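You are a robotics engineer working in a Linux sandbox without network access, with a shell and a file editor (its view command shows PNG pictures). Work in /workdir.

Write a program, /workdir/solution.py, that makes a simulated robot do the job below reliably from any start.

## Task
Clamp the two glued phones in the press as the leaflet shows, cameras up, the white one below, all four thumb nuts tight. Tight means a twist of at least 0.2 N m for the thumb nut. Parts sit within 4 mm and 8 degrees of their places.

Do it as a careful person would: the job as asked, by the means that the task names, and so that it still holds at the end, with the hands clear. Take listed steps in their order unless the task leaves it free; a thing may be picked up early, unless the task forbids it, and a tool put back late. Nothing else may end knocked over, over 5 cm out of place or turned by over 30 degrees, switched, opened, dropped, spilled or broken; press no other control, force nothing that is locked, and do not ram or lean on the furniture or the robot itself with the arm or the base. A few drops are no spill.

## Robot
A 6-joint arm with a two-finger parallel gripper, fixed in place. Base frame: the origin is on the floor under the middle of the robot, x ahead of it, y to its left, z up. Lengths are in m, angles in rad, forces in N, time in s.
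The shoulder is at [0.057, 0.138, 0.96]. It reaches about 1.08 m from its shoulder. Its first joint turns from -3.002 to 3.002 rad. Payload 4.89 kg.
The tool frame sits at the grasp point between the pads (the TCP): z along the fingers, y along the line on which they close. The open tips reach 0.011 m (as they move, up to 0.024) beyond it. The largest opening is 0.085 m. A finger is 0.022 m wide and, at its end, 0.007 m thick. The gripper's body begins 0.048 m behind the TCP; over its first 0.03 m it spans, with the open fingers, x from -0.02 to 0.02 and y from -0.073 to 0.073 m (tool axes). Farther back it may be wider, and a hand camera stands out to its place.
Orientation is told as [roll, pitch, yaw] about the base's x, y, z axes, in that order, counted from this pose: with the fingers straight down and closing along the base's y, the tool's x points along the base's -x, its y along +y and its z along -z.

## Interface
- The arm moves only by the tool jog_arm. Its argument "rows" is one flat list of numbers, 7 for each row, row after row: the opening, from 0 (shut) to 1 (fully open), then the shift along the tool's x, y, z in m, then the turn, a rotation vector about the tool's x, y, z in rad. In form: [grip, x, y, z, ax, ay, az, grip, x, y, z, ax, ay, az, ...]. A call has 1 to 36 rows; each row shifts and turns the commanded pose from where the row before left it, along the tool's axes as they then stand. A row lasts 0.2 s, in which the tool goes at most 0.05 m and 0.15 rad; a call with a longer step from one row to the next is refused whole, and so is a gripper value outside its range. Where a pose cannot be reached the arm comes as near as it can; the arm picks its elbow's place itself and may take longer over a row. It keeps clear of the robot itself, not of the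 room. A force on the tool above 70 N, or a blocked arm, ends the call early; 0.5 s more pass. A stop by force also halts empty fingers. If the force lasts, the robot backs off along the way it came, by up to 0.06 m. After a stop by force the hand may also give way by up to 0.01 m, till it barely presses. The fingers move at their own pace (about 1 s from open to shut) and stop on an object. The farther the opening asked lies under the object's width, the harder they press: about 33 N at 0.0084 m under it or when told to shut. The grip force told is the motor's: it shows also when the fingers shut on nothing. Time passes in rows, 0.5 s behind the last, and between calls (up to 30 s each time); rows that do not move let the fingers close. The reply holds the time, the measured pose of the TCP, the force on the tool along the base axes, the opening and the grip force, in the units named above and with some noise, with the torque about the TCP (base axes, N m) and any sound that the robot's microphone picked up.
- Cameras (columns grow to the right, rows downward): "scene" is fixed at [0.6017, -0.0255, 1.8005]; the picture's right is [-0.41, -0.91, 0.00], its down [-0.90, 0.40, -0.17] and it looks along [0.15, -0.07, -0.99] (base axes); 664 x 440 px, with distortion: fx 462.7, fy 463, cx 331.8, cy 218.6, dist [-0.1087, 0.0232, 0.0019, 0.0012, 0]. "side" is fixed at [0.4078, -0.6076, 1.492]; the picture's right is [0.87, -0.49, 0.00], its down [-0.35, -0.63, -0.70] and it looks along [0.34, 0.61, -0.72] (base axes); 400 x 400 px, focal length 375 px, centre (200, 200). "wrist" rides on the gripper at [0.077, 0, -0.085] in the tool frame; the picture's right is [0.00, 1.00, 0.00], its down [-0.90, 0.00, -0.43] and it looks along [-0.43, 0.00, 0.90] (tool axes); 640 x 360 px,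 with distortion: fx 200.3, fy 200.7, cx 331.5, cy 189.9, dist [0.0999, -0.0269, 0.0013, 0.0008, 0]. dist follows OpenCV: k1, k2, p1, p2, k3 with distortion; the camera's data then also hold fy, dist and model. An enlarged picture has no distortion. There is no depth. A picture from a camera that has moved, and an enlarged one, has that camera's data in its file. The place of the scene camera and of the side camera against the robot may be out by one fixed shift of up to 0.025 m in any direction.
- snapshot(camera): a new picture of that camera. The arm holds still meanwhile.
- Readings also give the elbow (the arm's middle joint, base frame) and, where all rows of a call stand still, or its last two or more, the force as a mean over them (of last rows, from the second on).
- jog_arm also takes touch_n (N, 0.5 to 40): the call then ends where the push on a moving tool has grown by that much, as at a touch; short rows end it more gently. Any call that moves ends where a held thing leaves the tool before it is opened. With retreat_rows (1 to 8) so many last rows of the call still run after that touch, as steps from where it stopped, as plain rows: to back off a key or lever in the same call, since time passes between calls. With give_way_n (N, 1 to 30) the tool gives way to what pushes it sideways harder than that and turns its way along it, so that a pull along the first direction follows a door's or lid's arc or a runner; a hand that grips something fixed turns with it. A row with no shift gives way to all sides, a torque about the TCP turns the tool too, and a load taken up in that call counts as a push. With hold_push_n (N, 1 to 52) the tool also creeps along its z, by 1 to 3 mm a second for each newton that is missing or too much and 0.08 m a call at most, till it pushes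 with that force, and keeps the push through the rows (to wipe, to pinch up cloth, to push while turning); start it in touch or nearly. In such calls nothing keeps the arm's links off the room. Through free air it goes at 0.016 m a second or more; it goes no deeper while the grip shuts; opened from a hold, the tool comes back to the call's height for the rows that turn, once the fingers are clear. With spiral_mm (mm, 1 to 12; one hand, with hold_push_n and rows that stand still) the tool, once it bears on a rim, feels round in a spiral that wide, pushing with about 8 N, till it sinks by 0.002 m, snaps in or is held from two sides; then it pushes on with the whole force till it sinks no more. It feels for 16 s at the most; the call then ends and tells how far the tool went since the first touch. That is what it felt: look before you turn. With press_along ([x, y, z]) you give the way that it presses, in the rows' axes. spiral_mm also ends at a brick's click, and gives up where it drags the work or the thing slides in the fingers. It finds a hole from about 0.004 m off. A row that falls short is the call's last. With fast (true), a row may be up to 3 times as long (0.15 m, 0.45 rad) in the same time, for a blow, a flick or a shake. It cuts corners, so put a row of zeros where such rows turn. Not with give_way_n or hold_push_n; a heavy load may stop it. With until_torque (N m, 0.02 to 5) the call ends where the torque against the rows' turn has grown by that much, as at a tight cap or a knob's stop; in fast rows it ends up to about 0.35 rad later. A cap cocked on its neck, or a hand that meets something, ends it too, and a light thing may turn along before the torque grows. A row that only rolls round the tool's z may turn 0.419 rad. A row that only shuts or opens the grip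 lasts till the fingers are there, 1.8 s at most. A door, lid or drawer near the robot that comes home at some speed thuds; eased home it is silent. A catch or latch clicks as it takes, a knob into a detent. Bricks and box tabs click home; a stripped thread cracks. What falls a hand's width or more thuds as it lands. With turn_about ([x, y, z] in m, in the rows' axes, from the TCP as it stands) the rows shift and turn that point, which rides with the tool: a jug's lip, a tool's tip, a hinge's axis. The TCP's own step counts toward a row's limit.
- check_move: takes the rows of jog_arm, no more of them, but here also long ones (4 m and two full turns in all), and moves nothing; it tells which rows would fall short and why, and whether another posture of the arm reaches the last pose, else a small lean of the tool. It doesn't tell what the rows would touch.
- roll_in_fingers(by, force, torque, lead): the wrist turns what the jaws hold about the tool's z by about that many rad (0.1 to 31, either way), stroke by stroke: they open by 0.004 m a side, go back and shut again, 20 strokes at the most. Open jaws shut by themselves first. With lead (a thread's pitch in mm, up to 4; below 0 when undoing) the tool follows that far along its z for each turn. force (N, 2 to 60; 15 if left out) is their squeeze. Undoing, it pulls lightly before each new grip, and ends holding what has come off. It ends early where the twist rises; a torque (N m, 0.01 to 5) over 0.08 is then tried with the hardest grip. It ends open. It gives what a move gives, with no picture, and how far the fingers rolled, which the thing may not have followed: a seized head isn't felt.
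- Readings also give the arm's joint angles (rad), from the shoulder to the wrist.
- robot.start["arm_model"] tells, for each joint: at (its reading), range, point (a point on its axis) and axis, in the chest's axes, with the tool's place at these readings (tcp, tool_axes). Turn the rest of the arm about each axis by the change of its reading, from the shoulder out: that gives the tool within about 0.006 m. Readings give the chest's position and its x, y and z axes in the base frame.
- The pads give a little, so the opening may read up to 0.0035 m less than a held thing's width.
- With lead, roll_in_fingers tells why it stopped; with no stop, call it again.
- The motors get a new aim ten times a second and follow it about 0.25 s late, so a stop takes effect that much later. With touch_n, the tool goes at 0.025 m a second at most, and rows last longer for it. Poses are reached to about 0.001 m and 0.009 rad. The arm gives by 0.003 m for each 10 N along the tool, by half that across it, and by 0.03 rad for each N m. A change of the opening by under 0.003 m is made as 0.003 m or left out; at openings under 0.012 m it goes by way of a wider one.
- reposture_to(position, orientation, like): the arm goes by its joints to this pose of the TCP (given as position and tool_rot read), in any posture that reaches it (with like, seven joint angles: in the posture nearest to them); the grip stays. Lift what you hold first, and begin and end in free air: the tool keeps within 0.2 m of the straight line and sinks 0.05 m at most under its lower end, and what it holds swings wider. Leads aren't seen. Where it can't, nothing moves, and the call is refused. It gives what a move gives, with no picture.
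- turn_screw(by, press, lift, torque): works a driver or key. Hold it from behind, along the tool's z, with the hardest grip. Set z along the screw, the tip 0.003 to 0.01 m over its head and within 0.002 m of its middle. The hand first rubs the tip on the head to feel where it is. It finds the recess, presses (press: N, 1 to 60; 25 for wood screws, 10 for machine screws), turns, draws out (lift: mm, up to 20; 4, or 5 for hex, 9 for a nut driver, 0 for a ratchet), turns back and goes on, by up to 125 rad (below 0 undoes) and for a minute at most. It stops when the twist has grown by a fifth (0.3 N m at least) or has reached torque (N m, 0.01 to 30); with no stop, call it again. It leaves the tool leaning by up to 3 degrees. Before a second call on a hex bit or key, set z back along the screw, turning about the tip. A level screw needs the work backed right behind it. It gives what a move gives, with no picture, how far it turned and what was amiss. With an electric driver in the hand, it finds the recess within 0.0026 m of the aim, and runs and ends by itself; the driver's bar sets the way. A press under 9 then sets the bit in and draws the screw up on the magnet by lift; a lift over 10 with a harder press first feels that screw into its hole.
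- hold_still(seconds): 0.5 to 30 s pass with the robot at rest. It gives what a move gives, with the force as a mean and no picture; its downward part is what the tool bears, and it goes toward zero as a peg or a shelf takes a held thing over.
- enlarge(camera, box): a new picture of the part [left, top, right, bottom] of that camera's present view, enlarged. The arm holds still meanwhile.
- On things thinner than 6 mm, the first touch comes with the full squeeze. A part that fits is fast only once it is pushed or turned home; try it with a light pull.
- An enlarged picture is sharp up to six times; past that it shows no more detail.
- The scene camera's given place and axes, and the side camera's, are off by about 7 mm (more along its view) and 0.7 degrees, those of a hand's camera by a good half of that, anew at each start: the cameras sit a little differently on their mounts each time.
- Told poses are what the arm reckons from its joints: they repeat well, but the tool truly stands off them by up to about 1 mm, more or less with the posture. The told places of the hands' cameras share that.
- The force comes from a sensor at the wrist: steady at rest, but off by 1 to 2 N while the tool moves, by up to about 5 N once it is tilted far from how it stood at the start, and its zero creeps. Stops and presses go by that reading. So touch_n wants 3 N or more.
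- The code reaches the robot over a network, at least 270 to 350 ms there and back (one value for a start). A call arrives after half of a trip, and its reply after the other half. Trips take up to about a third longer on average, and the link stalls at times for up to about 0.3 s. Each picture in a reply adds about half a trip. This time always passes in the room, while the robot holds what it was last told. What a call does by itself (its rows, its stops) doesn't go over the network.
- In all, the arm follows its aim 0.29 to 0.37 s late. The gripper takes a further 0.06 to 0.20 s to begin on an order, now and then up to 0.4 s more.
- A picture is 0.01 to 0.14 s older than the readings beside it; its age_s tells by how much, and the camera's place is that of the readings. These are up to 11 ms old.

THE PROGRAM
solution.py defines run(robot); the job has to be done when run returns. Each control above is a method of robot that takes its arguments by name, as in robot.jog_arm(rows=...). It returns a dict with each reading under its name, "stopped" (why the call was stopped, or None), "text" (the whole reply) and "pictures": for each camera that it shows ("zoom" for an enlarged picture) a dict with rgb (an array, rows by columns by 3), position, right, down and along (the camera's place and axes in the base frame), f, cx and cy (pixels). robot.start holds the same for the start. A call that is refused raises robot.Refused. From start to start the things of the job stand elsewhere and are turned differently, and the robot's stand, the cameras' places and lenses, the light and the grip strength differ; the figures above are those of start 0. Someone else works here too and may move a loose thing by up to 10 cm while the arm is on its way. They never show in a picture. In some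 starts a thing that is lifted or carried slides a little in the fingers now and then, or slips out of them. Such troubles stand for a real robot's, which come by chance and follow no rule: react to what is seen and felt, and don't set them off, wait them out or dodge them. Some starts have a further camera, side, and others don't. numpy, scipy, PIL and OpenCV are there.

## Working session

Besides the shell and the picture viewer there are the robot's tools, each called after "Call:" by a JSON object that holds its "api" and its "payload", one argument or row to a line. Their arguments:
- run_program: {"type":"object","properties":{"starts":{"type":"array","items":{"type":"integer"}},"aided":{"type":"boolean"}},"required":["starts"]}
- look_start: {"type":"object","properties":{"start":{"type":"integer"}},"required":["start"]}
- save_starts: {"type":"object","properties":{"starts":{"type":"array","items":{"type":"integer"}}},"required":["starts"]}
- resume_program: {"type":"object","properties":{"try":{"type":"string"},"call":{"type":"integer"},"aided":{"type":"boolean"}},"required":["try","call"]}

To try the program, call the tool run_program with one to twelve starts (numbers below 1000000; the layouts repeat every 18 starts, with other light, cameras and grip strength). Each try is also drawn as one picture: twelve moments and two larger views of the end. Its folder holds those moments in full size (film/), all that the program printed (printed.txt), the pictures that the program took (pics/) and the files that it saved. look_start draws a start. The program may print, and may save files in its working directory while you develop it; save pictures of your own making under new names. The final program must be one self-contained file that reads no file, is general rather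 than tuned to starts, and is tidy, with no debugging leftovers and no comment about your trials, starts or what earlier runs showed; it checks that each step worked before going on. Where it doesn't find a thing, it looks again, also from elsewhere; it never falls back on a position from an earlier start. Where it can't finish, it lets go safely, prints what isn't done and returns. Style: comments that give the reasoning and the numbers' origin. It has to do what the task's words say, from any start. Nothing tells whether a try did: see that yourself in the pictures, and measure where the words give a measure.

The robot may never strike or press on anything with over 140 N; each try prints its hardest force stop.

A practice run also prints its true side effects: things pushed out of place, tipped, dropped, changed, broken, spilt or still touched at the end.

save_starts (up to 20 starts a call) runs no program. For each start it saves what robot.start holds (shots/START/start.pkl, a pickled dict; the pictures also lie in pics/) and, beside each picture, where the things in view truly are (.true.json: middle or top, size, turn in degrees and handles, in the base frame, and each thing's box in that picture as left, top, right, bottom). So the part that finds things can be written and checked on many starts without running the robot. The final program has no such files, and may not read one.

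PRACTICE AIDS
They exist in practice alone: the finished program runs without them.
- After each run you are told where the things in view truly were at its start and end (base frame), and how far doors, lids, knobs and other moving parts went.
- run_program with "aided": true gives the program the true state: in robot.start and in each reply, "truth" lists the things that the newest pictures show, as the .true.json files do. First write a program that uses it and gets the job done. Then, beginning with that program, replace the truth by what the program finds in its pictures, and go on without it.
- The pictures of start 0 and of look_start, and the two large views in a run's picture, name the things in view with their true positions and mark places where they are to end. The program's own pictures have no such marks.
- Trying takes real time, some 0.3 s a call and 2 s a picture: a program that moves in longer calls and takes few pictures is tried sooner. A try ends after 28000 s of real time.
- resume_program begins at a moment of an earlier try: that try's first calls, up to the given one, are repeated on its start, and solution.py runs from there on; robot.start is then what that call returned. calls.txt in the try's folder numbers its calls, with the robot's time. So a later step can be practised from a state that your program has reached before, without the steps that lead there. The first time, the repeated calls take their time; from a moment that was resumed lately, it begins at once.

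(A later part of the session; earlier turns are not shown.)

```bash
cd /workdir && cat parts/60_bench.py
```

```text
# ---------------------------------------------------------------- the bench

BENCH_GUESS = 0.75                   # a usual bench height: only where the search begins
CARRY_HEIGHT = 125 * MM              # clears a nut on a stud's tip (106 mm)
SEARCH_HEIGHT = 195 * MM             # clears a pad that stands on end in the press
WORK_AREA = in_mm((-460, -310), (380, 300))    # round the press, from the wall to the next job
# The hand keeps out of these boxes round the press (lowest x, y, highest x, y, height): the
# wall, the things at the back of the bench, the next job and that job's leaflet.
KEEP_OUT = in_mm((-900, -400, -465, 700, 900), (-465, 350, 900, 700, 120),
                 (345, -250, 900, 350, 60), (385, 150, 900, 350, 300))
KIT = {PAD: 3, WHITE: 1, GREEN: 1, PLATE: 1, PIN: 2, SLEEVE: 4, NUT: 4}


class Camera:
    """One of the robot's cameras, with what has been learned about it."""

    def __init__(self, robot, name):
        self.robot = robot
        self.name = name
        self.mount = np.eye(4)
        self.gain = 1.0
        self.plain = View(robot.start["pictures"][name], self.mount)

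    def snapshot(self):
        picture = self.robot.snapshot(camera=self.name)["pictures"][self.name]
        return View(picture, self.mount, self.gain)

    def balance(self, view):
        """Set the colours by the mat in a view. Gives the mat's pixels, or None."""
        mat = mat_pixels(view)
        if mat is not None:
            self.gain = self.gain * MAT_COLOUR / np.median(view.rgb[mat], 0)
        return mat

    def pixels(self, points, told=None):
        return self.plain.project(points, (self.plain.told if told is None else told) @ self.mount)

    def enlarge(self, pixels):
        """An enlarged view that holds these pixels; more than six times adds nothing."""
        size = np.array(self.plain.clear.shape[::-1])
        low, high = np.clip(pixels.min(0), 0, size), np.clip(pixels.max(0), 0, size)
        half = np.maximum((high - low) / 2, size / 12)
        middle = np.clip((low + high) / 2, half, size - half)
        box = [int(round(edge)) for edge in (*(middle - half), *(middle + half))]
        reply = self.robot.enlarge(camera=self.name, box=box)
        _DBG["truth"] = reply.get("truth")  #DBG
        return View(reply["pictures"]["zoom"], self.mount, self.gain)


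class Bench:
    """Knows where things are, and takes the hand to them."""

    def __init__(self, robot):
        self.robot = robot
        self.arm = Arm(robot)
        _DBG["arm"], _DBG["job"] = self.arm, self  #DBG
        self.scene = Camera(robot, "scene")
        self.wrist = Camera(robot, "wrist")
        self.camera_in_hand = inverse(self.arm.measured()) @ self.wrist.plain.told
        self.level = BENCH_GUESS
        self.press = None                # at bench level
        self.mat = None                  # its lowest and highest corner in the press's frame
        self.rack = None
        self.surroundings = []           # as (pose, size), like all obstacles
        self.loose = []
        self.mounted = []
        self.held = None
        self.clue = None                 # where a part that has left the map was last

    # ---- moving

    def holds(self):
        """Is the part still in the fingers? Without it they shut as far as they were told."""
        return self.held is not None and self.arm.width() > self.arm.opening + 2 * MM

    def has_dropped(self):
        return self.held is not None and not self.holds()

    def burden(self):
        """Points on the hand and on what it holds."""
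        points = hand_cloud(round(self.arm.width(), 3))
        return points if self.held is None else np.vstack([points, self.held.cloud()])

    def carry_height(self):
        tops = [part.outline()[:, 2].max() - self.level + 20 * MM for part in self.loose]
        return max(tops + [CARRY_HEIGHT if self.clue is None else SEARCH_HEIGHT])

    def aloft(self, hand, height=None):
        """The pose moved up or down so that the lowest point of hand and load is at `height`."""
        lowest = apply(hand, self.burden())[:, 2].min() - self.level
        return self.arm.within_reach(raised(hand, (height or self.carry_height()) - lowest))

    def go(self, hand, step=36 * MM, floor=None):
        """A move through free air, nowhere lower than `floor`.

        A part that slips out ends it, and the caller sees to that.
        """
        hand = self.arm.within_reach(hand)
        for _ in range(3):
            poses = self.arm.path(self.arm.aim, hand, step)
            if floor:
                poses = [max(at, self.aloft(at, floor), key=lambda at: at[2, 3]) for at in poses]
            stopped = self.arm.send(poses)
            if stopped: log("go stopped:", stopped[:70], self.arm.width())  #DBG
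            if self.has_dropped() or self.arm.is_at(hand):
                return
            if stopped and "force" in stopped:
                break
        log("go failed", show(hand), show(self.arm.measured()), self.arm.reading["joint angles"], self.arm.reading["text"][:300])  #DBG
        raise Trouble(f"the arm did not get through ({stopped or 'out of reach'})")

    def rise(self):
        """Lift to carrying height; straight up for the first 4 cm, out of holes and off studs."""
        top = self.aloft(self.arm.aim)
        climb = top[2, 3] - self.arm.aim[2, 3]
        if apart(top, self.arm.aim) > 1 * MM and climb > 45 * MM:
            self.go(raised(self.arm.aim, 40 * MM), step=20 * MM)
        if climb > 3 * MM and not self.has_dropped():
            self.go(top, step=25 * MM)

    def travel(self, hand, height=None):
        """Over everything on the bench, and round what is taller, to above a pose."""
        self.rise()
        for stop in self.route(self.arm.aim, self.aloft(hand, height)):
            if not self.has_dropped():
                self.go(stop, floor=min(height or 1, self.carry_height()) - 3 * MM)

    def route(self, start, goal):
        """The stops of a way that is straight or, near the leaflet or the wall, by the mat's front."""
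        def in_front(hand):
            local = apply(inverse(self.press), hand[:3, 3])
            local[:2] = np.clip(local[:2], [self.mat[0, 0] + 50 * MM, -1], [self.mat[1, 0] - 70 * MM, -30 * MM])
            return pose(apply(self.press, local), hand[:3, :3])

        def room(poses):
            return min(self.gaps(hand, self.burden(), self.surroundings).min() for hand in poses)

        if not self.surroundings:
            return [goal]
        routes = ([goal], [in_front(start), goal], [in_front(goal), goal],
                  [in_front(start), in_front(goal), goal])
        enough = min(25 * MM, room([start, goal]) - 3 * MM)
        return max(routes, key=lambda stops: min(enough, room(
            hand for leg in zip([start] + stops, stops) for hand in self.arm.path(*leg))))

    def park(self, towards):
        """Clear the scene camera's view: drawn in, and turned to the side away from the wall."""
        bearing = max(self.arm.bearing(towards) - 50 * DEG, SWING_LIMIT + 25 * DEG)
        self.travel(hand_pose(self.arm.shoulder + 0.38 * heading(bearing), bearing), 0.235)

    # ---- room

    def solids(self, but=None):
        fixed = [(self.press, BASE_SIZE)]
        fixed += [(self.press @ flat(*stud, 0), STUD_SIZE) for stud in STUDS]
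        parts = self.loose + self.mounted + [self.rack] * (self.rack is not None)
        return (fixed + [solid for part in parts if part is not but for solid in part.solids()]
                + self.surroundings)

    def gaps(self, hand, points, solids):
        """How far the wrist and some points of the hand stay from each obstacle."""
        return np.minimum(clearances(apply(hand, points), solids).min(1),
                          clearances(self.arm.wrist(hand)[0], solids).min(1) - HOUSING_RADIUS)

    def off_mat(self, points):
        """How far points stand out beyond the mat."""
        local = apply(inverse(self.press), points)[:, :2]
        return max((self.mat[0] - local).max(), (local - self.mat[1]).max())

    def strain(self, option, solids, target, load):
        """What a pose of the hand costs for want of reach and room: endless without them."""
        hand, cloud = option.hand, hand_cloud(option.width)
        points = apply(hand, cloud)
        if hand_lean(hand) > MAX_LEAN or points[:, 2].min() < self.level + 0.8 * MM:
            return np.inf
        spare, first, last = self.arm.posture(hand)
        spare = min(spare, self.arm.posture(raised(hand, 45 * MM))[0])
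        if (spare < 6 * MM or first < SWING_LIMIT or abs(last) > ROLL_LIMIT
                or self.arm.wrist(hand)[0][:, 2].min() < self.level + HOUSING_RADIUS
                or target and clearances(points, target).min() < -1.5 * MM):
            return np.inf
        gaps = self.gaps(hand, cloud if load is None else np.vstack([cloud, load]), solids)
        if gaps.min() < 0:
            return np.inf
        # Only the mat is known for sure to hold nothing but the job's own things.
        local = apply(inverse(self.press), points)
        beyond = max(self.mat[0, 0] - local[:, 0].min(), *(local[:, :2].max(0) - self.mat[1]), 0)
        return ((np.clip(12 * MM - gaps, 0, None) ** 2).sum() / (4 * MM) ** 2
                + 2 * (beyond / (50 * MM)) ** 2 + 4 * max(0, 1 - spare / (25 * MM))
                + 0.3 * abs(last - self.arm.posture(self.arm.aim)[2]))

    def best(self, options, around=None, load=None):
        """The best option that is in reach and has room, or None.

        `around` is a part that the fingers are to go round, `load` more points that need room.
        """
        solids, target = self.solids(but=around), around and around.solids()
        chosen, lowest = None, np.inf
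        t0, n = _time.time(), 0  #DBG
        for option in sorted(options, key=lambda option: option.cost):
            if option.cost >= lowest:
                break
            n += 1  #DBG
            cost = option.cost + self.strain(option, solids, target, load)
            if cost < lowest:
                chosen, lowest = option, cost
        if chosen and chosen.width < FULL_OPENING: log("  best of %d (%.1fs) cost %.1f/%.1f gap %.1f" % (n, _time.time() - t0, chosen.cost, lowest, self.gaps(chosen.hand, hand_cloud(chosen.width), solids).min() / MM), "yaw/lean", *[np.round(np.array(a) / DEG) for a in yaw_and_lean(chosen.hand)], "spare %.3f j6 %.2f" % self.arm.posture(chosen.hand)[::2], "w %.1f" % (chosen.width / MM), chosen.square)  #DBG
        if not chosen: log("  best of %d: none" % n)  #DBG
        return chosen

    # ---- looking

    def look(self, points, margin):
        """An enlarged hand camera view of some points and a margin round them."""
        hand = self.arm.measured()
        around = np.vstack([points + margin * way for way in np.vstack([np.eye(3)[:2], -np.eye(3)[:2]])])
        view = self.wrist.enlarge(self.wrist.pixels(around, hand @ self.camera_in_hand))
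        # Only a finger's near half can hide what lies between the fingers.
        for side in (1, -1):
            view.hide(apply(self.hand_in(view), [
                (x, side * (y + 0.5 * MM), z) for z, half, inner, outer
                in finger_sections(self.arm.width()) for x in (0, half) for y in (inner, outer)]))
        return view

    def hand_in(self, view):
        """The hand's pose at a view; the camera's told pose has more digits than the tool's."""
        return view.told @ inverse(self.camera_in_hand)

    def spot_press(self):
        """The press as the scene camera sees it, with the arm out of the way."""
        for attempt in range(3):
            view = self.scene.snapshot() if attempt else self.scene.plain
            mat = self.scene.balance(view)
            middle = self.arm.aim[:3, 3]
            if mat is not None:
                ray = view.camera[:3, :3] @ [*(np.median(np.argwhere(mat), 0)[::-1] - view.centre)
                                             / view.focal, 1]
                middle = view.camera[:3, 3] + ray * (self.level - view.camera[2, 3]) / ray[2]
            self.park(middle)
            found = find([self.scene.snapshot()], BASE, np.r_[middle[:2], self.level], 0.35,
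                         depth=30 * MM)
            if found and found[0][0] > 0.55:
                return self.facing_robot(found[0][1])
        raise Trouble("the press is not to be seen")

    def facing_robot(self, press):
        """The press looks the same from both sides; its y is to point away from the robot."""
        away = press[:2, 1] @ (press[:2, 3] - self.arm.shoulder[:2]) > 0
        return press if away else press @ flat(0, 0, 0, np.pi)

    def calibrate(self):
        """Measure the press and the bench height, and correct both cameras by them."""
        spotted = self.spot_press()
        self.level = spotted[2, 3]
        press = self.approach_press(spotted)
        self.level = press[2, 3]
        # Opposite views cancel the camera's error; two heights and side steps tell a turn
        # of the camera from a shift.
        sights = []
        for yaw, x, y, height in ((180, 0, 0, 0.17), (90, 0.04, -0.02, 0.125),
                                  (90, -0.04, -0.02, 0.17), (0, 0, 0, 0.115)):
            self.travel(hand_pose(apply(press, [x, y, 0]), yaw_of(press) + yaw * DEG), height)
            view = self.look(apply(press, BASE.body), 20 * MM)
            frame, score = refine(view, BASE, press, 12 * MM, 15 * MM)
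            log("calib", round(score, 2), show(inverse(press) @ frame), sketch(view, [(BASE, frame)], "base"))  #DBG
            if score > 0.45:
                sights.append((view, frame))
        if len(sights) < 3:
            raise Trouble("the press could not be measured")
        press = adjust(press, sights, 30 * MM)[0]
        self.level = press[2, 3] = self.feel_top(press) - BASE_SIZE[2]
        self.press, self.wrist.mount = adjust(press, sights, 0)
        log("press", show(self.press), "mount", show(self.wrist.mount), "scene", show(inverse(self.press) @ spotted))  #DBG
        told = self.scene.plain.told
        self.scene.mount = inverse(told) @ self.press @ inverse(spotted) @ told

    def approach_press(self, spotted):
        """Find the press with the hand camera; the scene camera is off by up to 3 cm."""
        for attempt, yaw in enumerate((90, 180, 0)):
            self.travel(hand_pose(apply(spotted, [0, -0.03, 0]), yaw_of(spotted) + yaw * DEG), 0.19)
            if attempt == 0:
                self.wrist.balance(self.wrist.snapshot())
            view = self.look(apply(spotted, BASE.body), 70 * MM)
            found = [pair for step in in_mm(-45, -30, -15, 0, 15, 30, 45)
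                     for pair in find([view], BASE, spotted[:3, 3] + [0, 0, step], 0.17, depth=15 * MM)]
            score, press = max(found, key=lambda pair: pair[0], default=(0, None))
            log("first sight", round(score, 2))  #DBG
            if score > 0.5:
                return self.facing_robot(press)
        raise Trouble("the hand camera does not find the press")

    def feel_top(self, press):
        """The height of the press's top, by a touch of the shut fingers."""
        hand = hand_pose(apply(press, [0, 0, BASE_SIZE[2] + tip_reach(0)]), yaw_of(press))
        self.arm.opening = 0.0
        self.travel(hand)
        self.go(raised(hand, 20 * MM))
        if not self.arm.move(raised(hand, -25 * MM), step=1.5 * MM, touch_n=3.5):
            raise Trouble("the press is not where it was seen")
        self.arm.use(self.robot.hold_still, seconds=0.5)
        log("touch", self.arm.reading["position"], "off by %.1f" % ((self.arm.measured() - hand)[2, 3] / MM))  #DBG
        return self.arm.measured()[2, 3] - tip_reach(0)

    # ---- the map of loose parts

    def missing(self, kind):
        """How many parts of a kind are neither mounted nor on the map."""
        return KIT[kind] - sum(part.kind is kind for part in self.mounted + self.loose)

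    def known(self):
        return ([Part(BASE, self.press)] + [self.rack] * (self.rack is not None)
                + self.mounted + self.loose)

    def in_work_area(self, point):
        local = apply(inverse(self.press), point)[:2]
        return (WORK_AREA[0] < local).all() and (local < WORK_AREA[1]).all()

    def overview(self):
        """The work area in four enlarged pictures of the scene camera."""
        self.park(self.press[:3, 3])
        corners = self.scene.pixels(apply(self.press, list(product(*WORK_AREA.T, [0]))))
        low = np.maximum(corners.min(0), 0)
        size = np.minimum(corners.max(0), self.scene.plain.clear.shape[::-1]) - low
        return [self.scene.enlarge(low + size * (0.44 * np.array([i, j]) + [[0], [0.56]]))
                for i in (0, 1) for j in (0, 1)]

    def survey(self):
        """Map the mat, the leaflet and the parts as they lie at the start."""
        views, centre = self.overview(), self.press[:3, 3]
        self.mat = mat_corners(views, self.press)
        log("mat", np.round(self.mat.ravel() / MM))  #DBG
        self.surroundings = [(self.press @ flat(*(box[:2] + box[2:4]) / 2, 0), np.r_[box[2:4] - box[:2], box[4]])
                             for box in KEEP_OUT] + [self.find_leaflet()]
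        sightings = [(score, kind, frame) for kind in [RACK, *KIT] if kind is not PIN
                     for score, frame in find(views, kind, centre, 0.52)]
        for score, kind, frame in sorted(sightings, key=lambda sighting: -sighting[0]):
            frame[2, 3] = self.level
            taken = any(apart(frame, other.frame) < 0.4 * (kind.size[1] + other.kind.size[1])
                        for other in self.known())
            if taken or not self.in_work_area(frame[:3, 3]):
                continue
            if kind is RACK:
                self.rack = self.rack or Part(RACK, frame)
            elif self.missing(kind):
                self.loose.append(Part(kind, frame))
                self.loose[-1].note_lens(best_view(views, frame))
            log("  stock", kind.name, round(score, 2), np.round((inverse(self.press) @ frame)[:2, 3] / MM))  #DBG
        for hole in RACK_HOLES if self.rack else ():
            frame = self.rack.frame @ pose(hole)
            frame, score = refine(best_view(views, frame), PIN, frame, 4 * MM, 0)
            self.loose += [Part(PIN, frame)] * (score > 0.25)

    def find_leaflet(self):
        """The leaflet on its light stand behind the mat, as an obstacle with a margin."""
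        guess = self.press @ flat(50 * MM, self.mat[1, 1] + 65 * MM, 0)
        guesses = grid(x=(-0.12, 0.12, 0.008), y=(-0.07, 0.07, 0.004), yaw=(-0.35, 0.35, 0.025))
        frame, share = fit([self.scene.snapshot()], LEAFLET, guess, [0.05, 0.05, 0.003, 0.01, 0, 0.2],
                           guess, guesses, 4 * MM)
        log("leaflet", round(share, 2), show(inverse(self.press) @ frame))  #DBG
        size = LEAFLET.size + in_mm(30, 30, 30)
        if share < 0.4:
            # Not made out: keep clear of all the room that it could take up.
            frame, size = guess, size + in_mm(140, 80, 0)
        return frame @ pose(axes=turn([-25 * DEG, 0, 0])), size

    # ---- searching

    def forget(self, part):
        """Take a part that is not where it was thought to be off the map."""
        self.loose.remove(part)
        self.clue = part.middle()

    def search(self, kind):
        """Find a part that is not on the map. Gives whether one was found."""
        for spot in self.likely_spots(kind):
            self.clue = spot
            score, part = self.examine(kind, spot)
            if score > 0.15 and np.hypot(*(part.middle() - spot)[:2]) > 70 * MM:
                score, part = self.examine(kind, part.middle())
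            if score > 0.4:
                part.frame = settled(part, self.level)
                self.loose.append(part)
                self.clue = None
                return True
        return False

    def likely_spots(self, kind):
        """Where it was last, then where the scene camera sees its like, then all over the mat."""
        tried = [self.clue] * (self.clue is not None)
        yield from tried
        views, centre = self.overview(), self.press[:3, 3]
        for view in views:
            view.hide(apply(self.surroundings[-1][0], filling(self.surroundings[-1][1])[0]))
            for part in self.known():
                if part.kind.tint == kind.tint:
                    view.hide(part.cloud(4 * MM))
        spots = [frame[:3, 3] for _, frame in find(views, kind, centre, 0.52)]
        spots = [spot for spot in spots + list(blots(views, kind, centre, 0.52)) if self.in_work_area(spot)]
        log("  spots", np.round(apply(inverse(self.press), np.reshape(spots, (-1, 3)))[:, :2] / MM).tolist())  #DBG
        for spot in spots[:5] + list(apply(self.press, list(product((0, -0.22, 0.22), (0.03, -0.14), [0])))):
            if all(np.hypot(*(spot - other)[:2]) > 50 * MM for other in tried):
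                tried.append(spot)
                yield spot

    def examine(self, kind, spot):
        """Look at a spot from five sides. Gives the likeliest new part there, and its score."""
        spot = np.r_[spot[:2], self.level]
        self.rise()
        self.arm.grip(FULL_OPENING)
        stands = [self.best(
            Option(self.aloft(hand_pose(spot - back * heading(yaw + by), yaw + by)),
                   abs(by) / (6 * DEG) + abs(back - 110 * MM) / (15 * MM), FULL_OPENING)
            for by, back in product(np.array([0, -18, 18]) * DEG, np.arange(-90, 280, 40) * MM))
            for yaw in yaw_of(self.press) + (18 + 72 * np.arange(5)) * DEG]
        views = []
        for stand in sorted(filter(None, stands), key=lambda stand: self.arm.posture(stand.hand)[2]):
            self.travel(stand.hand)
            views.append(self.look(np.array([spot, spot + 80 * MM * UP]), SEARCH_HALF))
        if len(views) < 2:
            return 0.0, None
        dump(kind, spot, views, self)  #DBG
        score, part = make_out(views, kind, spot, self.known(), self.solids())
        log("examined", kind.name, np.round(apply(inverse(self.press), spot)[:2] / MM), "score %.2f at" % score, np.round(apply(inverse(self.press), part.middle()) / MM, 1), "lean %.0f" % (lean_of(part.frame) / DEG), sheet(views, part), check_truth(part))  #DBG
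        return score, part
```

```bash
cd /workdir && cat parts/70_job.py; cat build.py stats.py
```

```text
# ---------------------------------------------------------------- the job

SQUEEZE = 9 * MM                     # an opening this far under the width gives the full 33 N
STROKE = 2.9                         # the last joint's angle at each end of a turning stroke
SNUG_TORQUE = 0.12
TIGHT_TORQUE = 0.3                   # 0.2 N m is asked for; the fingers slip at 0.45
SPARE_TRIES = 12                     # for each step of the leaflet
# The parts have about 1 mm of play in the press, and the tool may truly stand 1 mm off. So a
# part that is blocked is measured anew, and then tried this far to each side.
RETRIES = in_mm((0, 0, 0), (0, 0, 0), (0, 1, 0), (0, -1, 0), (1, 0, 0), (-1, 0, 0))


def is_seated(part, seat):
    """Has a part that slipped out fallen into its place? A nut cannot."""
    kind, local = part.kind, inverse(seat) @ part.frame
    twist = 0 if kind.round else wrap(yaw_of(local)) if kind in PHONES else wrap(2 * yaw_of(local)) / 2
    return (kind is not NUT and np.hypot(*local[:2, 3]) < 3 * MM and abs(local[2, 3]) < 2 * MM
            and max(lean_of(local), abs(twist)) < 4 * DEG)


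class Job(Bench):
    """The steps of the leaflet."""

    def __init__(self, robot):
        super().__init__(robot)
        self.grasp = None                # the one that holds the held part
        self.tried = []                  # the hand's poses at all grasps so far
        self.tight_nuts = 0

    def assemble(self):
        self.calibrate()
        self.survey()
        self.mount(PIN, [self.press @ pose(hole) for hole in PIN_HOLES])
        height = BASE_SIZE[2]
        for kind in (PAD, WHITE, PAD, GREEN, PAD, PLATE):
            self.mount(kind, [self.press @ flat(0, 0, height)])
            height += kind.size[2]
        for kind in (SLEEVE, NUT):
            self.mount(kind, [self.press @ flat(*stud, height) for stud in STUDS])
            height += kind.size[2]
        for nut in self.mounted[-len(STUDS):]:
            self.tighten(nut)
            self.tight_nuts += 1

    def mount(self, kind, seats):
        """Fill these seats with parts of a kind, starting anew after each mishap."""
        for _ in range(len(seats) + SPARE_TRIES):
            log("=== mount", kind.name, "real %.0f" % (_time.time() - _DBG["t0"]))  #DBG
            part = self.choose(kind)
            filled = [i for i, seat in enumerate(seats) if is_seated(part, seat)]
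            if filled:
                log("fell into its seat")  #DBG
                self.loose.remove(part)
            elif not (self.fetch(part) and self.install(seats[0])):
                continue
            self.mounted.append(Part(kind, seats.pop(filled[0] if filled else 0)))
            if not seats:
                return
        raise Trouble(f"a {kind.name} could not be brought to its place")

    def left_to_do(self):
        counts = {kind: count - sum(part.kind is kind for part in self.mounted) for kind, count in KIT.items()}
        return ", ".join([f"fit {count} x {kind.name}" for kind, count in counts.items() if count]
                         + [f"tighten {len(STUDS) - self.tight_nuts} x {NUT.name}"])

    def withdraw(self):
        """Put down whatever is still held, and take the hand away."""
        try:
            if self.holds():
                self.set_aside()
            self.let_go()
            self.park(self.arm.aim[:3, 3] if self.press is None else self.press[:3, 3])
        except (Trouble, self.robot.Refused) as trouble:
            self.arm.grip(self.arm.width() + FINGER_PLAY)
            print(f"The hand has let go, but could not be withdrawn: {trouble}.")

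    # ---- taking a part

    def choose(self, kind):
        """The part of a kind to take next: one that has strayed, else the nearest."""
        while self.missing(kind) and self.search(kind):
            pass
        parts = [part for part in self.loose if part.kind is kind]
        if not parts:
            raise Trouble(f"no {kind.name} is to be found")
        return min(parts, key=lambda part: (not part.strayed, apart(part.frame, pose(self.arm.shoulder))))

    def plan_grasp(self, part):
        """The best grasp, and rather not one that has been tried before."""
        def repeats(hand):
            return any(np.abs(hand - other).max() < 0.3 and apart(hand, other) < 12 * MM
                       for other in nearby)

        nearby = [hand for hand in self.tried if np.linalg.norm(hand[:3, 3] - part.middle()) < 0.1]
        options = grasps_anyhow(part) if part.strayed else grasps(part)
        return self.best((option._replace(cost=option.cost + 12 * repeats(option.hand))
                          for option in options), around=part)

    def sight(self, part, leeway):
        """Measure a part where it is expected. Gives whether it is there."""
        kind = part.kind
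        view = self.look(part.outline(), leeway * (1.5 if kind.round else 3.5))
        frame, score = refine(view, kind, part.frame, leeway, 0.5 * MM)
        log("sight", kind.name, round(score, 2), show(inverse(part.frame) @ frame), sketch(view, [(kind, frame)], "see " + kind.name))  #DBG
        # Pads and sleeves fit to 0.85 and more; glare hides a part of the others' edges.
        if score < (0.7 if kind in (PAD, SLEEVE) else 0.5):
            self.forget(part)
            return False
        frame[2, 3] = part.frame[2, 3]
        part.frame = frame
        part.note_lens(view)
        return True

    def overlook(self, part, grasp):
        """A place over the mat, where nothing tall stands, from which a part is seen."""
        local = apply(inverse(self.press), part.frame[:3, 3])
        local[:2] = np.clip(local[:2], self.mat[0] - [0, 0.1], self.mat[1] - [0, 20 * MM])
        hand = self.aloft(hand_pose(apply(self.press, local), 0))
        way = part.frame[:2, 3] - hand[:2, 3]
        yaw = self.arm.bearing(hand[:3, 3]) if grasp is None else yaw_and_lean(grasp.hand)[0]
        if np.linalg.norm(way) > 30 * MM:
            yaw = np.arctan2(way[1], way[0])
        hand = hand_pose(hand[:3, 3], yaw)
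        last = self.arm.posture(hand)[2]
        return hand @ flat(0, 0, 0, np.clip(last, -ROLL_LIMIT, ROLL_LIMIT) - last)

    def fetch(self, part):
        """Pick up a part. It may have been moved meanwhile, so it is sighted on the way down."""
        if part.strayed:
            return self.retrieve(part)
        self.rise()
        self.arm.opening = part.kind.width + FINGER_PLAY
        self.travel(self.overlook(part, self.plan_grasp(part)))
        if not self.sight(part, 12 * MM):
            return False
        grasp = self.plan_grasp(part)
        if grasp is None:
            self.shove(part)
            return False
        self.come_down(raised(grasp.hand, 38 * MM))
        before = part.frame
        if not self.sight(part, 5 * MM):
            return False
        if apart(before, part.frame) > 4 * MM or angle_between(before, part.frame) > 4 * DEG:
            return False
        grasp = grasp._replace(hand=part.frame @ inverse(before) @ grasp.hand)
        self.go(raised(grasp.hand, 22 * MM))
        return self.pick_up(part, grasp, [grasp.hand])

    def retrieve(self, part):
        """Pick up a part that a search has just measured, however it lies."""
        grasp = self.plan_grasp(part)
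        if grasp is None:
            if lean_of(part.frame) > 1 * DEG or part.frame[2, 3] > self.level + 1 * MM:
                raise Trouble(f"a {part.kind.name} lies where it cannot be gripped")
            self.shove(part)
            return False
        start = self.arm.within_reach(backed(grasp.hand, 35 * MM))
        self.arm.opening = grasp.width + FINGER_PLAY
        self.travel(start)
        return self.pick_up(part, grasp, [start, grasp.hand])

    def come_down(self, hand):
        if apart(hand, self.arm.aim) > 15 * MM or angle_between(hand, self.arm.aim) > 45 * DEG:
            self.travel(hand)
        self.go(hand)

    def shove(self, part):
        """Slide a part that is out of reach or hemmed in to where it can be gripped."""
        kind, others = part.kind, self.solids(but=part)
        for distance, quarter in product(in_mm(30, 50, 70, 90, 110), range(4)):
            way = heading(yaw_of(part.frame) + quarter * np.pi / 2)
            sweep = np.vstack([part.cloud() + way * length for length in np.linspace(8 * MM, distance, 8)])
            there = Part(kind, shifted(part.frame, way * distance))
            if (clearances(sweep, others).min() < 3 * MM
                    or self.off_mat(there.outline()) > max(self.off_mat(part.outline()), 0)):
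                continue
            # Two fingers apart push it straight.
            spacing = 0.35 * kind.size[1 - quarter % 2] * (not kind.round)
            push = self.best(pushes(part, quarter, spacing))
            before, part.frame = part.frame, there.frame
            grasp = self.best(grasps(part), around=part)
            if push is None or grasp is None or self.arm.posture(grasp.hand)[0] < 30 * MM:
                part.frame = before
                continue
            log("shove", distance, quarter)  #DBG
            self.arm.opening = spacing
            self.come_down(raised(push.hand, 38 * MM))
            if not self.arm.move(push.hand, step=5 * MM, touch_n=7):
                self.arm.move(shifted(push.hand, way * (distance + PUSH_GAP)), step=5 * MM, touch_n=15)
            log("shoved", self.arm.reading["stopped"], self.arm.reading["contact_force"])  #DBG
            self.go(shifted(self.arm.aim, -5 * MM * way))
            return
        raise Trouble(f"there is no room to grip a {kind.name}")

    def pick_up(self, part, grasp, approach):
        """Feel the way in through the poses of `approach`, grip the part and lift it."""
        arm, kind = self.arm, part.kind
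        self.tried.append(grasp.hand)
        if any(arm.move(hand, step=5 * MM, touch_n=7) for hand in approach):
            log("blocked", np.round(change(grasp.hand, arm.aim)[:3] / MM, 1), arm.reading["contact_force"])  #DBG
            self.go(backed(arm.aim, 20 * MM))
            self.forget(part)
            return False
        arm.grip(grasp.width - SQUEEZE if grasp.square else 0)
        # The fingers centre and square the part; only the hand's other errors stay with it.
        error = change(arm.measured(), grasp.hand) * [1, 0, 1, 0, 1, 0]
        self.loose.remove(part)
        self.held, part.frame = part, nudge(error) @ inverse(grasp.hand) @ part.frame
        if kind.reversible and part.frame[2, 2] > 0:
            part.frame = kind.turned_over(part.frame)
        self.grasp = grasp._replace(square=grasp.square and abs(arm.width() - grasp.width) < 4 * MM)
        log("gripped", arm.width(), self.grasp.square, show(part.frame), arm.reading["contact_force"])  #DBG
        # One that has strayed may be wedged, and is not to be torn out.
        if not self.holds() or part.strayed and arm.move(raised(arm.aim, 35 * MM), step=5 * MM, touch_n=25):
            return self.lose()
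        self.rise()
        return self.holds() or self.lose()

    def lose(self):
        """Give up the held part: where it is now has to be found out."""
        log("LOST", self.held.kind.name, self.arm.width(), show(inverse(self.press) @ self.arm.measured()), (self.arm.reading["stopped"] or "")[:60])  #DBG
        self.clue = apply(self.arm.measured(), self.held.middle())
        self.let_go()
        return False

    def let_go(self, retreat=0.0):
        self.arm.grip(max(self.arm.width(), self.grasp.width if self.held else 0) + FINGER_PLAY)
        self.held = None
        if retreat:
            self.go(backed(self.arm.aim, retreat), step=15 * MM)
        self.rise()

    # ---- placing a part

    def measure_held(self):
        """Look how the part sits in the fingers now. Gives whether it was made out."""
        part, kind = self.held, self.held.kind
        shape = SQUEEZED_PAD if kind is PAD else kind
        view = self.look(apply(self.arm.measured(), part.outline()), 6 * MM if kind.round else 15 * MM)
        hand = self.hand_in(view)
        expected, pivot = hand @ part.frame, hand @ pose((0, 0, tip_reach(kind.width) - 5 * MM))
        yaw = 0 if kind.round else 0.05
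        slide = 8 * MM if kind.round else 20 * MM
        frame, share = fit([view], shape, expected, [slide, 1 * MM, 4 * MM, 0.01, 0.2, yaw], pivot,
                           grid(x=(-slide, slide, 1 * MM), z=(-3 * MM, 9 * MM, 1.5 * MM),
                                pitch=(-0.48, 0.48, 0.04)))
        log("held", kind.name, round(share, 2), show(inverse(pivot) @ frame @ inverse(expected) @ pivot))  #DBG
        # A small part's distance shows poorly, so unless it has plainly slid, its depth in
        # the fingers is taken to be the same as before.
        steady, steady_share = fit([view], shape, expected, [1 * MM, 1 * MM, 0.2 * MM, 0.005, 0.01, yaw], pivot)
        if steady_share > share - 0.06:
            frame, share = steady, steady_share
        log("  steady", round(steady_share, 2), show(inverse(pivot) @ steady @ inverse(expected) @ pivot), sketch(view, [(shape, frame)], "held " + kind.name))  #DBG
        if share < 0.4:
            return False
        part.frame = inverse(hand) @ frame
        part.note_lens(view, hand)
        return True

    def plan_place(self, seat):
        """The hand's pose that puts the held part on a seat, in any turn that suits the part."""
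        part, kind = self.held, self.held.kind
        ways = 36 if kind.round else 1 if kind in PHONES else 2
        hands = [seat @ flat(0, 0, 0, 2 * np.pi * i / ways) @ inverse(part.frame) for i in range(ways)]
        # A nut has to turn about the tool's axis, and the first stroke is to be a long one.
        if not self.grasp.square or kind is NUT and hand_lean(hands[0]) > 3 * DEG:
            return None
        place = self.best(Option(hand, 3 * self.arm.posture(hand)[2] * (kind is NUT), kind.width)
                          for hand in hands)
        return place and place.hand

    def install(self, seat):
        """Bring the held part to its seat and let go. Gives whether it is there."""
        kind = self.held.kind
        for offset in RETRIES:
            hand = self.plan_place(seat)
            if hand is None:
                break
            self.travel(hand)
            if not self.holds():
                return self.lose()
            if not self.measure_held():
                break
            hand = self.plan_place(seat @ pose(offset))
            if hand is None:
                break
            if angle_between(hand, self.arm.aim) > 15 * DEG:
                self.travel(hand)
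            if self.insert(hand, seat):
                self.let_go()
                return self.confirm(kind, seat)
            if not self.holds():
                return self.lose()
        self.set_aside()
        return False

    def insert(self, hand, seat):
        """Lower the held part into the press. Gives whether it has come home."""
        def short():
            return (arm.measured() - hand)[2, 3]

        arm, kind = self.arm, self.held.kind
        mouth = self.level + (BASE_SIZE[2] if kind is PIN else STUD_SIZE[2]) - seat[2, 3]
        if self.holds():
            arm.settle(raised(hand, mouth + 5 * MM), self.held.frame[:3, 3])
        if not self.holds():
            return False
        if kind is NUT:
            return self.start_nut(raised(hand, mouth)) and self.run_nut_down(hand, seat)
        # A flat part that catches by one end turns in the fingers at about 5 N; the round
        # ones need more to ride in over their chamfers.
        arm.move(raised(hand, -1.5 * MM), step=4 * MM, touch_n=10 if kind.round else 4)
        log("insert short %.1f" % (short() / MM), (arm.reading["stopped"] or "")[:50], arm.reading["contact_force"], arm.width())  #DBG
        if kind.round and self.holds() and short() > mouth - 4 * MM:
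            arm.send([arm.aim] * 2, hold_push_n=10, spiral_mm=2.5, press_along=(-arm.aim[2, :3]).tolist())
            log("spiral short %.1f" % (short() / MM), np.round((arm.measured() - hand)[:2, 3] / MM, 1), arm.reading["text"][:400])  #DBG
        return self.holds() and short() < 3.5 * MM

    def confirm(self, kind, seat):
        """Has a part stayed on its seat as the hand went away?"""
        share = tint_share(self.look(apply(seat, kind.body), 10 * MM), kind, seat)
        log("confirm %.2f" % share)  #DBG
        if share < 0.3:
            self.clue = seat[:3, 3]
        return share >= 0.3

    def free_spots(self, kind):
        """The roomiest spots of the mat within easy reach, each with a cost for want of room."""
        ticks = [np.arange(low + 50 * MM, high - 40 * MM, 20 * MM) for low, high in self.mat.T]
        spots = np.array([spot for spot in apply(self.press, list(product(*ticks, [0])))
                          if self.arm.posture(hand_pose(spot, 0))[0] > 70 * MM])
        # The mat's front edge is near the bench's, and what tips over may roll.
        front = apply(inverse(self.press), spots)[:, 1] - self.mat[0, 1]
        room = np.minimum(clearances(spots + 3 * MM * UP, self.solids()).min(0), 0.8 * front)
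        return [(spots[i], max(0, kind.size[0] / 2 + 40 * MM - room[i]) / (5 * MM))
                for i in np.argsort(-room)[:25]]

    def set_aside(self):
        """Put the held part down on a free spot of the mat, from where it is taken anew."""
        part, kind, sure = self.held, self.held.kind, self.grasp.square
        width = round(self.arm.width(), 3)
        self.rise()
        place = self.best((Option(shifted(rest.hand, spot), rest.cost + cost, width) for rest, (spot, cost)
                           in product(rests(part, width), self.free_spots(kind))), load=part.cloud())
        if place is None:
            raise Trouble(f"there is no room to set down a {kind.name}")
        self.travel(place.hand)
        if self.holds():
            self.go(raised(place.hand, 20 * MM if sure else 70 * MM))
        if not self.holds():
            self.lose()
            return
        self.arm.move(raised(place.hand, -4 * MM if sure else -25 * MM), step=4 * MM, touch_n=6)
        frame, short = place.hand @ part.frame, (self.arm.measured() - place.hand)[2, 3]
        log("set aside short %.1f lean %.0f at" % (short / MM, lean_of(frame) / DEG), np.round((inverse(self.press) @ frame)[:3, 3] / MM), self.holds())  #DBG
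        self.loose.append(Part(kind, flat(*frame[:2, 3], self.level, yaw_of(frame))))
        self.loose[-1].lens_evidence = part.lens_evidence
        if not (sure and self.holds() and lean_of(frame) < 1 * DEG and abs(short) < 4 * MM):
            self.forget(self.loose[-1])
        self.let_go(retreat=40 * MM)

    # ---- the nuts

    def stroke(self, end, pitch=0.0):
        """Poses that roll the hand until its last joint is at `end`, following a thread."""
        angle = end - self.arm.posture(self.arm.aim)[2]
        count = int(abs(angle) / 0.41) + 1
        return [self.arm.aim @ flat(0, 0, pitch * part / (2 * np.pi), part)
                for part in angle * np.arange(1, count + 1) / count]

    def start_nut(self, tip):
        """Set the held nut on its stud's tip and give it a turn. Gives whether the thread took."""
        arm = self.arm
        arm.move(raised(tip, -5 * MM), step=2 * MM, touch_n=6)
        log("nut sunk %.1f" % ((tip - arm.measured())[2, 3] / MM), arm.reading["contact_force"])  #DBG
        if self.holds():
            arm.send(self.stroke(STROKE, THREAD_PITCH), until_torque=SNUG_TORQUE)
        log("first stroke sunk %.1f" % ((tip - arm.measured())[2, 3] / MM), arm.reading["stopped"], arm.reading["contact_force"])  #DBG
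        pulled = self.holds() and arm.move(raised(arm.aim, 6 * MM), step=1.5 * MM, touch_n=4)
        log("pull sunk %.1f" % ((tip - arm.measured())[2, 3] / MM), bool(pulled), arm.reading["contact_force"])  #DBG
        return bool(pulled) and self.holds()

    def run_nut_down(self, hand, seat):
        """Turn a started nut, stroke by stroke, until it is snug on its sleeve."""
        arm, stops = self.arm, 0
        for count in range(12):
            arm.grip(NUT.width + FINGER_PLAY)
            if count == 0:
                arm.move(hand_pose([*seat[:2, 3], arm.aim[2, 3]], yaw_and_lean(arm.aim)[0]))
            arm.send(self.stroke(-STROKE), last_opening=NUT.width - SQUEEZE)
            if not self.holds():
                return False
            stopped = arm.send(self.stroke(STROKE, THREAD_PITCH), until_torque=SNUG_TORQUE)
            short = (arm.measured() - hand)[2, 3]
            log("stroke", count, "short %.1f" % (short / MM), np.round((arm.measured() - seat)[:2, 3] / MM, 1), arm.reading["contact_force"], arm.width(), (stopped or "")[:50])  #DBG
            if stopped and short < 3 * MM:
                return True
            stops += bool(stopped)
            if stops > 2:
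                break
        # It binds on the way, or never meets the sleeve: take it off again.
        for _ in range(3):
            arm.use(self.robot.roll_in_fingers, by=-20.0, force=30, lead=-THREAD_PITCH / MM)
            log("undo", arm.reading["text"][:300])  #DBG
            if arm.width() < NUT.width + 2 * MM:
                return False
        self.let_go()
        raise Trouble("a nut has jammed on its stud")

    def tighten(self, nut):
        """Turn a snug nut until it stands still under the full torque."""
        grasp = self.best((option for option in grasps(nut) if hand_lean(option.hand) < 1 * DEG), around=nut)
        if grasp is None:
            raise Trouble("there is no room to grip a nut on its stud")
        self.arm.opening = NUT.width + FINGER_PLAY
        self.travel(grasp.hand)
        self.go(raised(grasp.hand, 18 * MM))
        if self.arm.move(grasp.hand, step=4 * MM, touch_n=7):
            raise Trouble("the fingers did not get round a nut")
        for _ in range(5):
            reply = self.arm.use(self.robot.roll_in_fingers, by=2.0, force=30, torque=TIGHT_TORQUE,
                                 lead=THREAD_PITCH / MM)
            self.arm.opening = self.arm.width()
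            log("tighten", reply["fingers rolled"], reply["strokes"], reply["stopped"], reply["position"], reply["gripper_width"])  #DBG
            if reply["stopped"] and "torque" in reply["stopped"] and abs(reply["fingers rolled"]) < 0.1:
                self.rise()
                return
        raise Trouble("a nut did not come tight")


def run(robot):
    job = Job(robot)
    try:
        job.assemble()
        print("The phones are clamped and all four nuts are tight.")
    except (Trouble, robot.Refused) as trouble:
        print(f"Not finished: {trouble}. Left to do: {job.left_to_do()}.")
    job.withdraw()
    print("real %.0f sim %.0f" % (_time.time() - _DBG["t0"], job.arm.reading["time_s"]))  #DBG
import glob,sys,re
files=sorted(glob.glob('/workdir/parts/*.py'))
src='\n\n'.join(open(f).read().strip('\n')+'\n' for f in files)
extra=[a for a in sys.argv[1:] if a.endswith('.py')]
if 'final' in sys.argv:
    src=''.join(l for l in src.splitlines(True) if '#DBG' not in l)
    src=re.sub(r'\n{4,}','\n\n\n',src)
for e in extra: src+='\n\n'+open(e).read()
open('/workdir/solution.py','w').write(src)
compile(src,'solution.py','exec'); print(len(src.splitlines()),'lines')
import sys,glob,re,collections,numpy as np
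S=collections.defaultdict(list)
for f in sorted(glob.glob(f'runs/{sys.argv[1]}_start*/log.txt')):
    kind=None
    for l in open(f):
        if '=== mount' in l: kind=re.search(r'mount (.*) real',l)[1]
        if m:=re.search(r'sight (\D+) ([\d.]+) \[',l): S['sight '+m[1]].append(float(m[2]))
        if m:=re.search(r'held (\D+) ([\d.]+) \[([^\]]*)\] \[([^\]]*)\]',l):
            S['held '+m[1]].append(float(m[2])); a=[float(x) for x in m[3].split()];b=[float(x) for x in m[4].split()]
            S['held x '+m[1]].append(a[0]);S['held z '+m[1]].append(a[2]);S['held pitch '+m[1]].append(b[1])
        if m:=re.search(r'insert short (\S+)',l): S['short '+kind].append(float(m[1]))
        if m:=re.search(r'nut sunk (\S+)',l): S['sunk'].append(float(m[1]))
        if m:=re.search(r'stroke 0 short (\S+)',l): S['stroke0'].append(float(m[1]))
for k in sorted(S):
    v=np.sort(S[k]); print(f'{k:26s} n={len(v):3d}',v[:3],np.round(np.median(v),2),v[-3:])
```

```bash
cd /workdir && python3 build.py
```

```text
1953 lines
```

Call:
{"api": "run_program", "payload": {
  "starts": [4,12],
  "aided": true
}}

```text
start 4: the program ran to its end; ended at 1036 s after 416 calls; force stops 0; side effects: none; picture: runs/014_start4/film.png
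truly, at the start (base frame, m): silicone pad middle [0.494, -0.423, 0.734], turned 116.0 degrees; glued phone middle [0.231, -0.626, 0.735], turned -131.0 degrees; silicone pad middle [0.61, -0.331, 0.734], turned -108.0 degrees; glued phone middle [0.311, -0.693, 0.735], turned -141.0 degrees; silicone pad middle [0.686, -0.485, 0.734], turned -140.0 degrees; press plate middle [0.35, -0.808, 0.746], turned -123.0 degrees; stop pin middle [0.735, -0.53, 0.761], turned -135.0 degrees; stop pin middle [0.707, -0.559, 0.761], turned -135.0 degrees; buffer sleeve middle [0.395, -0.6, 0.737], turned 58.0 degrees; buffer sleeve middle [0.339, -0.457, 0.737], turned -126.0 degrees; buffer sleeve middle [0.398, -0.886, 0.737], turned -2.0 degrees; buffer sleeve middle [0.134, -0.684, 0.737], turned -60.0 degrees; thumb nut middle [0.596, -0.465, 0.737], turned 150.0 degrees; thumb nut middle [0.377, -0.538, 0.737], turned -100.0 degrees; thumb nut middle [0.519, -0.756, 0.737], turned 104.0 degrees; thumb nut middle [0.406, -0.487, 0.737], turned -23.0 degrees
truly, at the end (base frame, m): silicone pad middle [0.502, -0.615, 0.752], turned 45.0 degrees; glued phone middle [0.502, -0.614, 0.76], turned -135.0 degrees; silicone pad middle [0.503, -0.614, 0.769], turned -135.0 degrees; glued phone middle [0.501, -0.615, 0.778], turned -135.0 degrees; silicone pad middle [0.503, -0.614, 0.787], turned -135.0 degrees; press plate middle [0.502, -0.615, 0.807], turned -135.0 degrees; stop pin middle [0.452, -0.665, 0.763], turned -146.0 degrees; stop pin middle [0.551, -0.565, 0.763], turned -145.0 degrees; buffer sleeve middle [0.512, -0.557, 0.806], turned 66.0 degrees; buffer sleeve middle [0.491, -0.672, 0.806], turned -131.0 degrees; buffer sleeve middle [0.444, -0.624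, 0.806], turned 31.0 degrees; buffer sleeve middle [0.559, -0.604, 0.805], turned -25.0 degrees; thumb nut middle [0.559, -0.604, 0.82], turned 139.0 degrees; thumb nut middle [0.512, -0.557, 0.82], turned -51.0 degrees; thumb nut middle [0.444, -0.625, 0.82], turned -160.0 degrees; thumb nut middle [0.491, -0.672, 0.82], turned 72.0 degrees
The phones are clamped and all four nuts are tight.
real 1980 sim 1036

start 12: the program ran to its end; ended at 1022 s after 439 calls; force stops 0; side effects: none; picture: runs/014_start12/film.png
truly, at the start (base frame, m): silicone pad middle [0.611, 0.253, 0.734], turned 115.0 degrees; glued phone middle [0.581, -0.206, 0.735], turned -84.0 degrees; silicone pad middle [0.979, 0.219, 0.734], turned -21.0 degrees; glued phone middle [0.667, -0.304, 0.735], turned -93.0 degrees; silicone pad middle [0.736, 0.201, 0.734], turned 79.0 degrees; press plate middle [0.787, -0.305, 0.746], turned -104.0 degrees; stop pin middle [0.845, 0.145, 0.761], turned -90.0 degrees; stop pin middle [0.845, 0.105, 0.761], turned -90.0 degrees; buffer sleeve middle [0.591, -0.084, 0.737], turned -85.0 degrees; buffer sleeve middle [0.645, -0.104, 0.737], turned -56.0 degrees; buffer sleeve middle [0.592, 0.042, 0.737], turned -25.0 degrees; buffer sleeve middle [0.837, -0.139, 0.737], turned 165.0 degrees; thumb nut middle [0.651, 0.131, 0.737], turned 3.0 degrees; thumb nut middle [0.785, 0.094, 0.737], turned 75.0 degrees; thumb nut middle [0.69, 0.063, 0.737], turned 29.0 degrees; thumb nut middle [0.522, -0.342, 0.737], turned 44.0 degrees
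truly, at the end (base frame, m): silicone pad middle [0.741, -0.08, 0.751], turned 90.0 degrees; glued phone middle [0.742, -0.08, 0.76], turned -90.0 degrees; silicone pad middle [0.741, -0.08, 0.787], turned -90.0 degrees; glued phone middle [0.741, -0.079, 0.778], turned -90.0 degrees; silicone pad middle [0.742, -0.08, 0.769], turned 90.0 degrees; press plate middle [0.742, -0.079, 0.807], turned -90.0 degrees; stop pin middle [0.741, -0.15, 0.763], turned -90.0 degrees; stop pin middle [0.741, -0.009, 0.763], turned -100.0 degrees; buffer sleeve middle [0.707, -0.031, 0.806], turned -78.0 degrees; buffer sleeve middle [0.773, -0.031, 0.806], turned -45.0 degrees; buffer sleeve middle [0.774, -0.127, 0.806], turned -34.0 degrees; buffer sleeve middle [0.707, -0.127, 0.806], turned 156.0 degrees; thumb nut middle [0.707, -0.031, 0.821], turned 166.0 degrees; thumb nut middle [0.707, -0.127, 0.821], turned -134.0 degrees; thumb nut middle [0.774, -0.032, 0.82], turned -24.0 degrees; thumb nut middle [0.774, -0.128, 0.82], turned -33.0 degrees
The phones are clamped and all four nuts are tight.
real 1937 sim 1022
```

```bash
cd /workdir; grep -E "LOST|examined|spiral|blocked|shove|set aside|go stopped|go failed|confirm|pull|undo|spots|leaflet" runs/014_start4/log.txt | cut -c1-200 | head -50; echo; grep -E "LOST|examined|spiral|blocked|shove|set aside|go stopped|go failed|confirm|pull|undo|spots|leaflet" runs/014_start12/log.txt | cut -c1-200 | head -50; nproc; free -g
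```

```text
  38.6 leaflet 0.62 [ 31.  184.4   6.2] [ 0.6 -0.   4.2]
  69.9 confirm 0.87
 100.7 confirm 0.84
 127.8 confirm 1.00
 159.6 confirm 0.75
 191.9 confirm 1.00
 216.4 confirm 0.82
 243.9 confirm 1.00
 273.6 confirm 0.97
 297.8 confirm 0.74
 322.1 confirm 0.74
 352.0 confirm 0.76
 387.1 confirm 0.82
 413.9 pull sunk 3.7 True [-0.3, 0.1, -0.1]
 480.6 confirm 1.00
 514.9 pull sunk 4.0 True [0.0, 0.2, -0.2]
 583.1 confirm 0.99
 609.1 pull sunk 3.6 True [0.0, 0.2, 0.0]
 675.2 confirm 1.00
 704.6 pull sunk 3.9 True [-0.2, 0.1, 0.4]
 770.7 confirm 0.99

  41.2 leaflet 0.63 [ 34.8 196.7   8.1] [-1.2 -0.  11. ]
  76.3 confirm 0.86
  99.6 confirm 0.81
 137.9 confirm 1.00
 171.1 confirm 0.82
 203.0 confirm 1.00
 227.9 examined green phone [224. -73.] score 0.65 at [298.  -49.9   8. ] lean 3 s022 TRUTH off [-0. -2.  3.] tilt 0
 252.2 examined green phone [298. -50.] score 0.84 at [296.2 -49.1   6.4] lean 1 s023 TRUTH off [0. 0. 2.] tilt 0
 286.1 confirm 0.53
 323.2 confirm 1.00
 349.9 confirm 0.76
 376.2 confirm 0.74
 399.3 confirm 0.74
 425.6 confirm 0.74
 456.0 confirm 0.74
 487.8 pull sunk 3.4 True [-0.2, 0.0, -0.3]
 554.1 confirm 0.99
 580.9 pull sunk 4.3 True [0.1, 0.8, -0.5]
 639.4 confirm 0.97
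 677.4 pull sunk 3.8 True [0.4, 1.1, -0.2]
 741.9 confirm 1.00
 766.8 pull sunk 3.8 True [0.0, 1.1, -0.6]
 824.5 confirm 0.95
2
               total        used        free      shared  buff/cache   available
Mem:               3           0           3           0           0           3
Swap:              0           0           0
```

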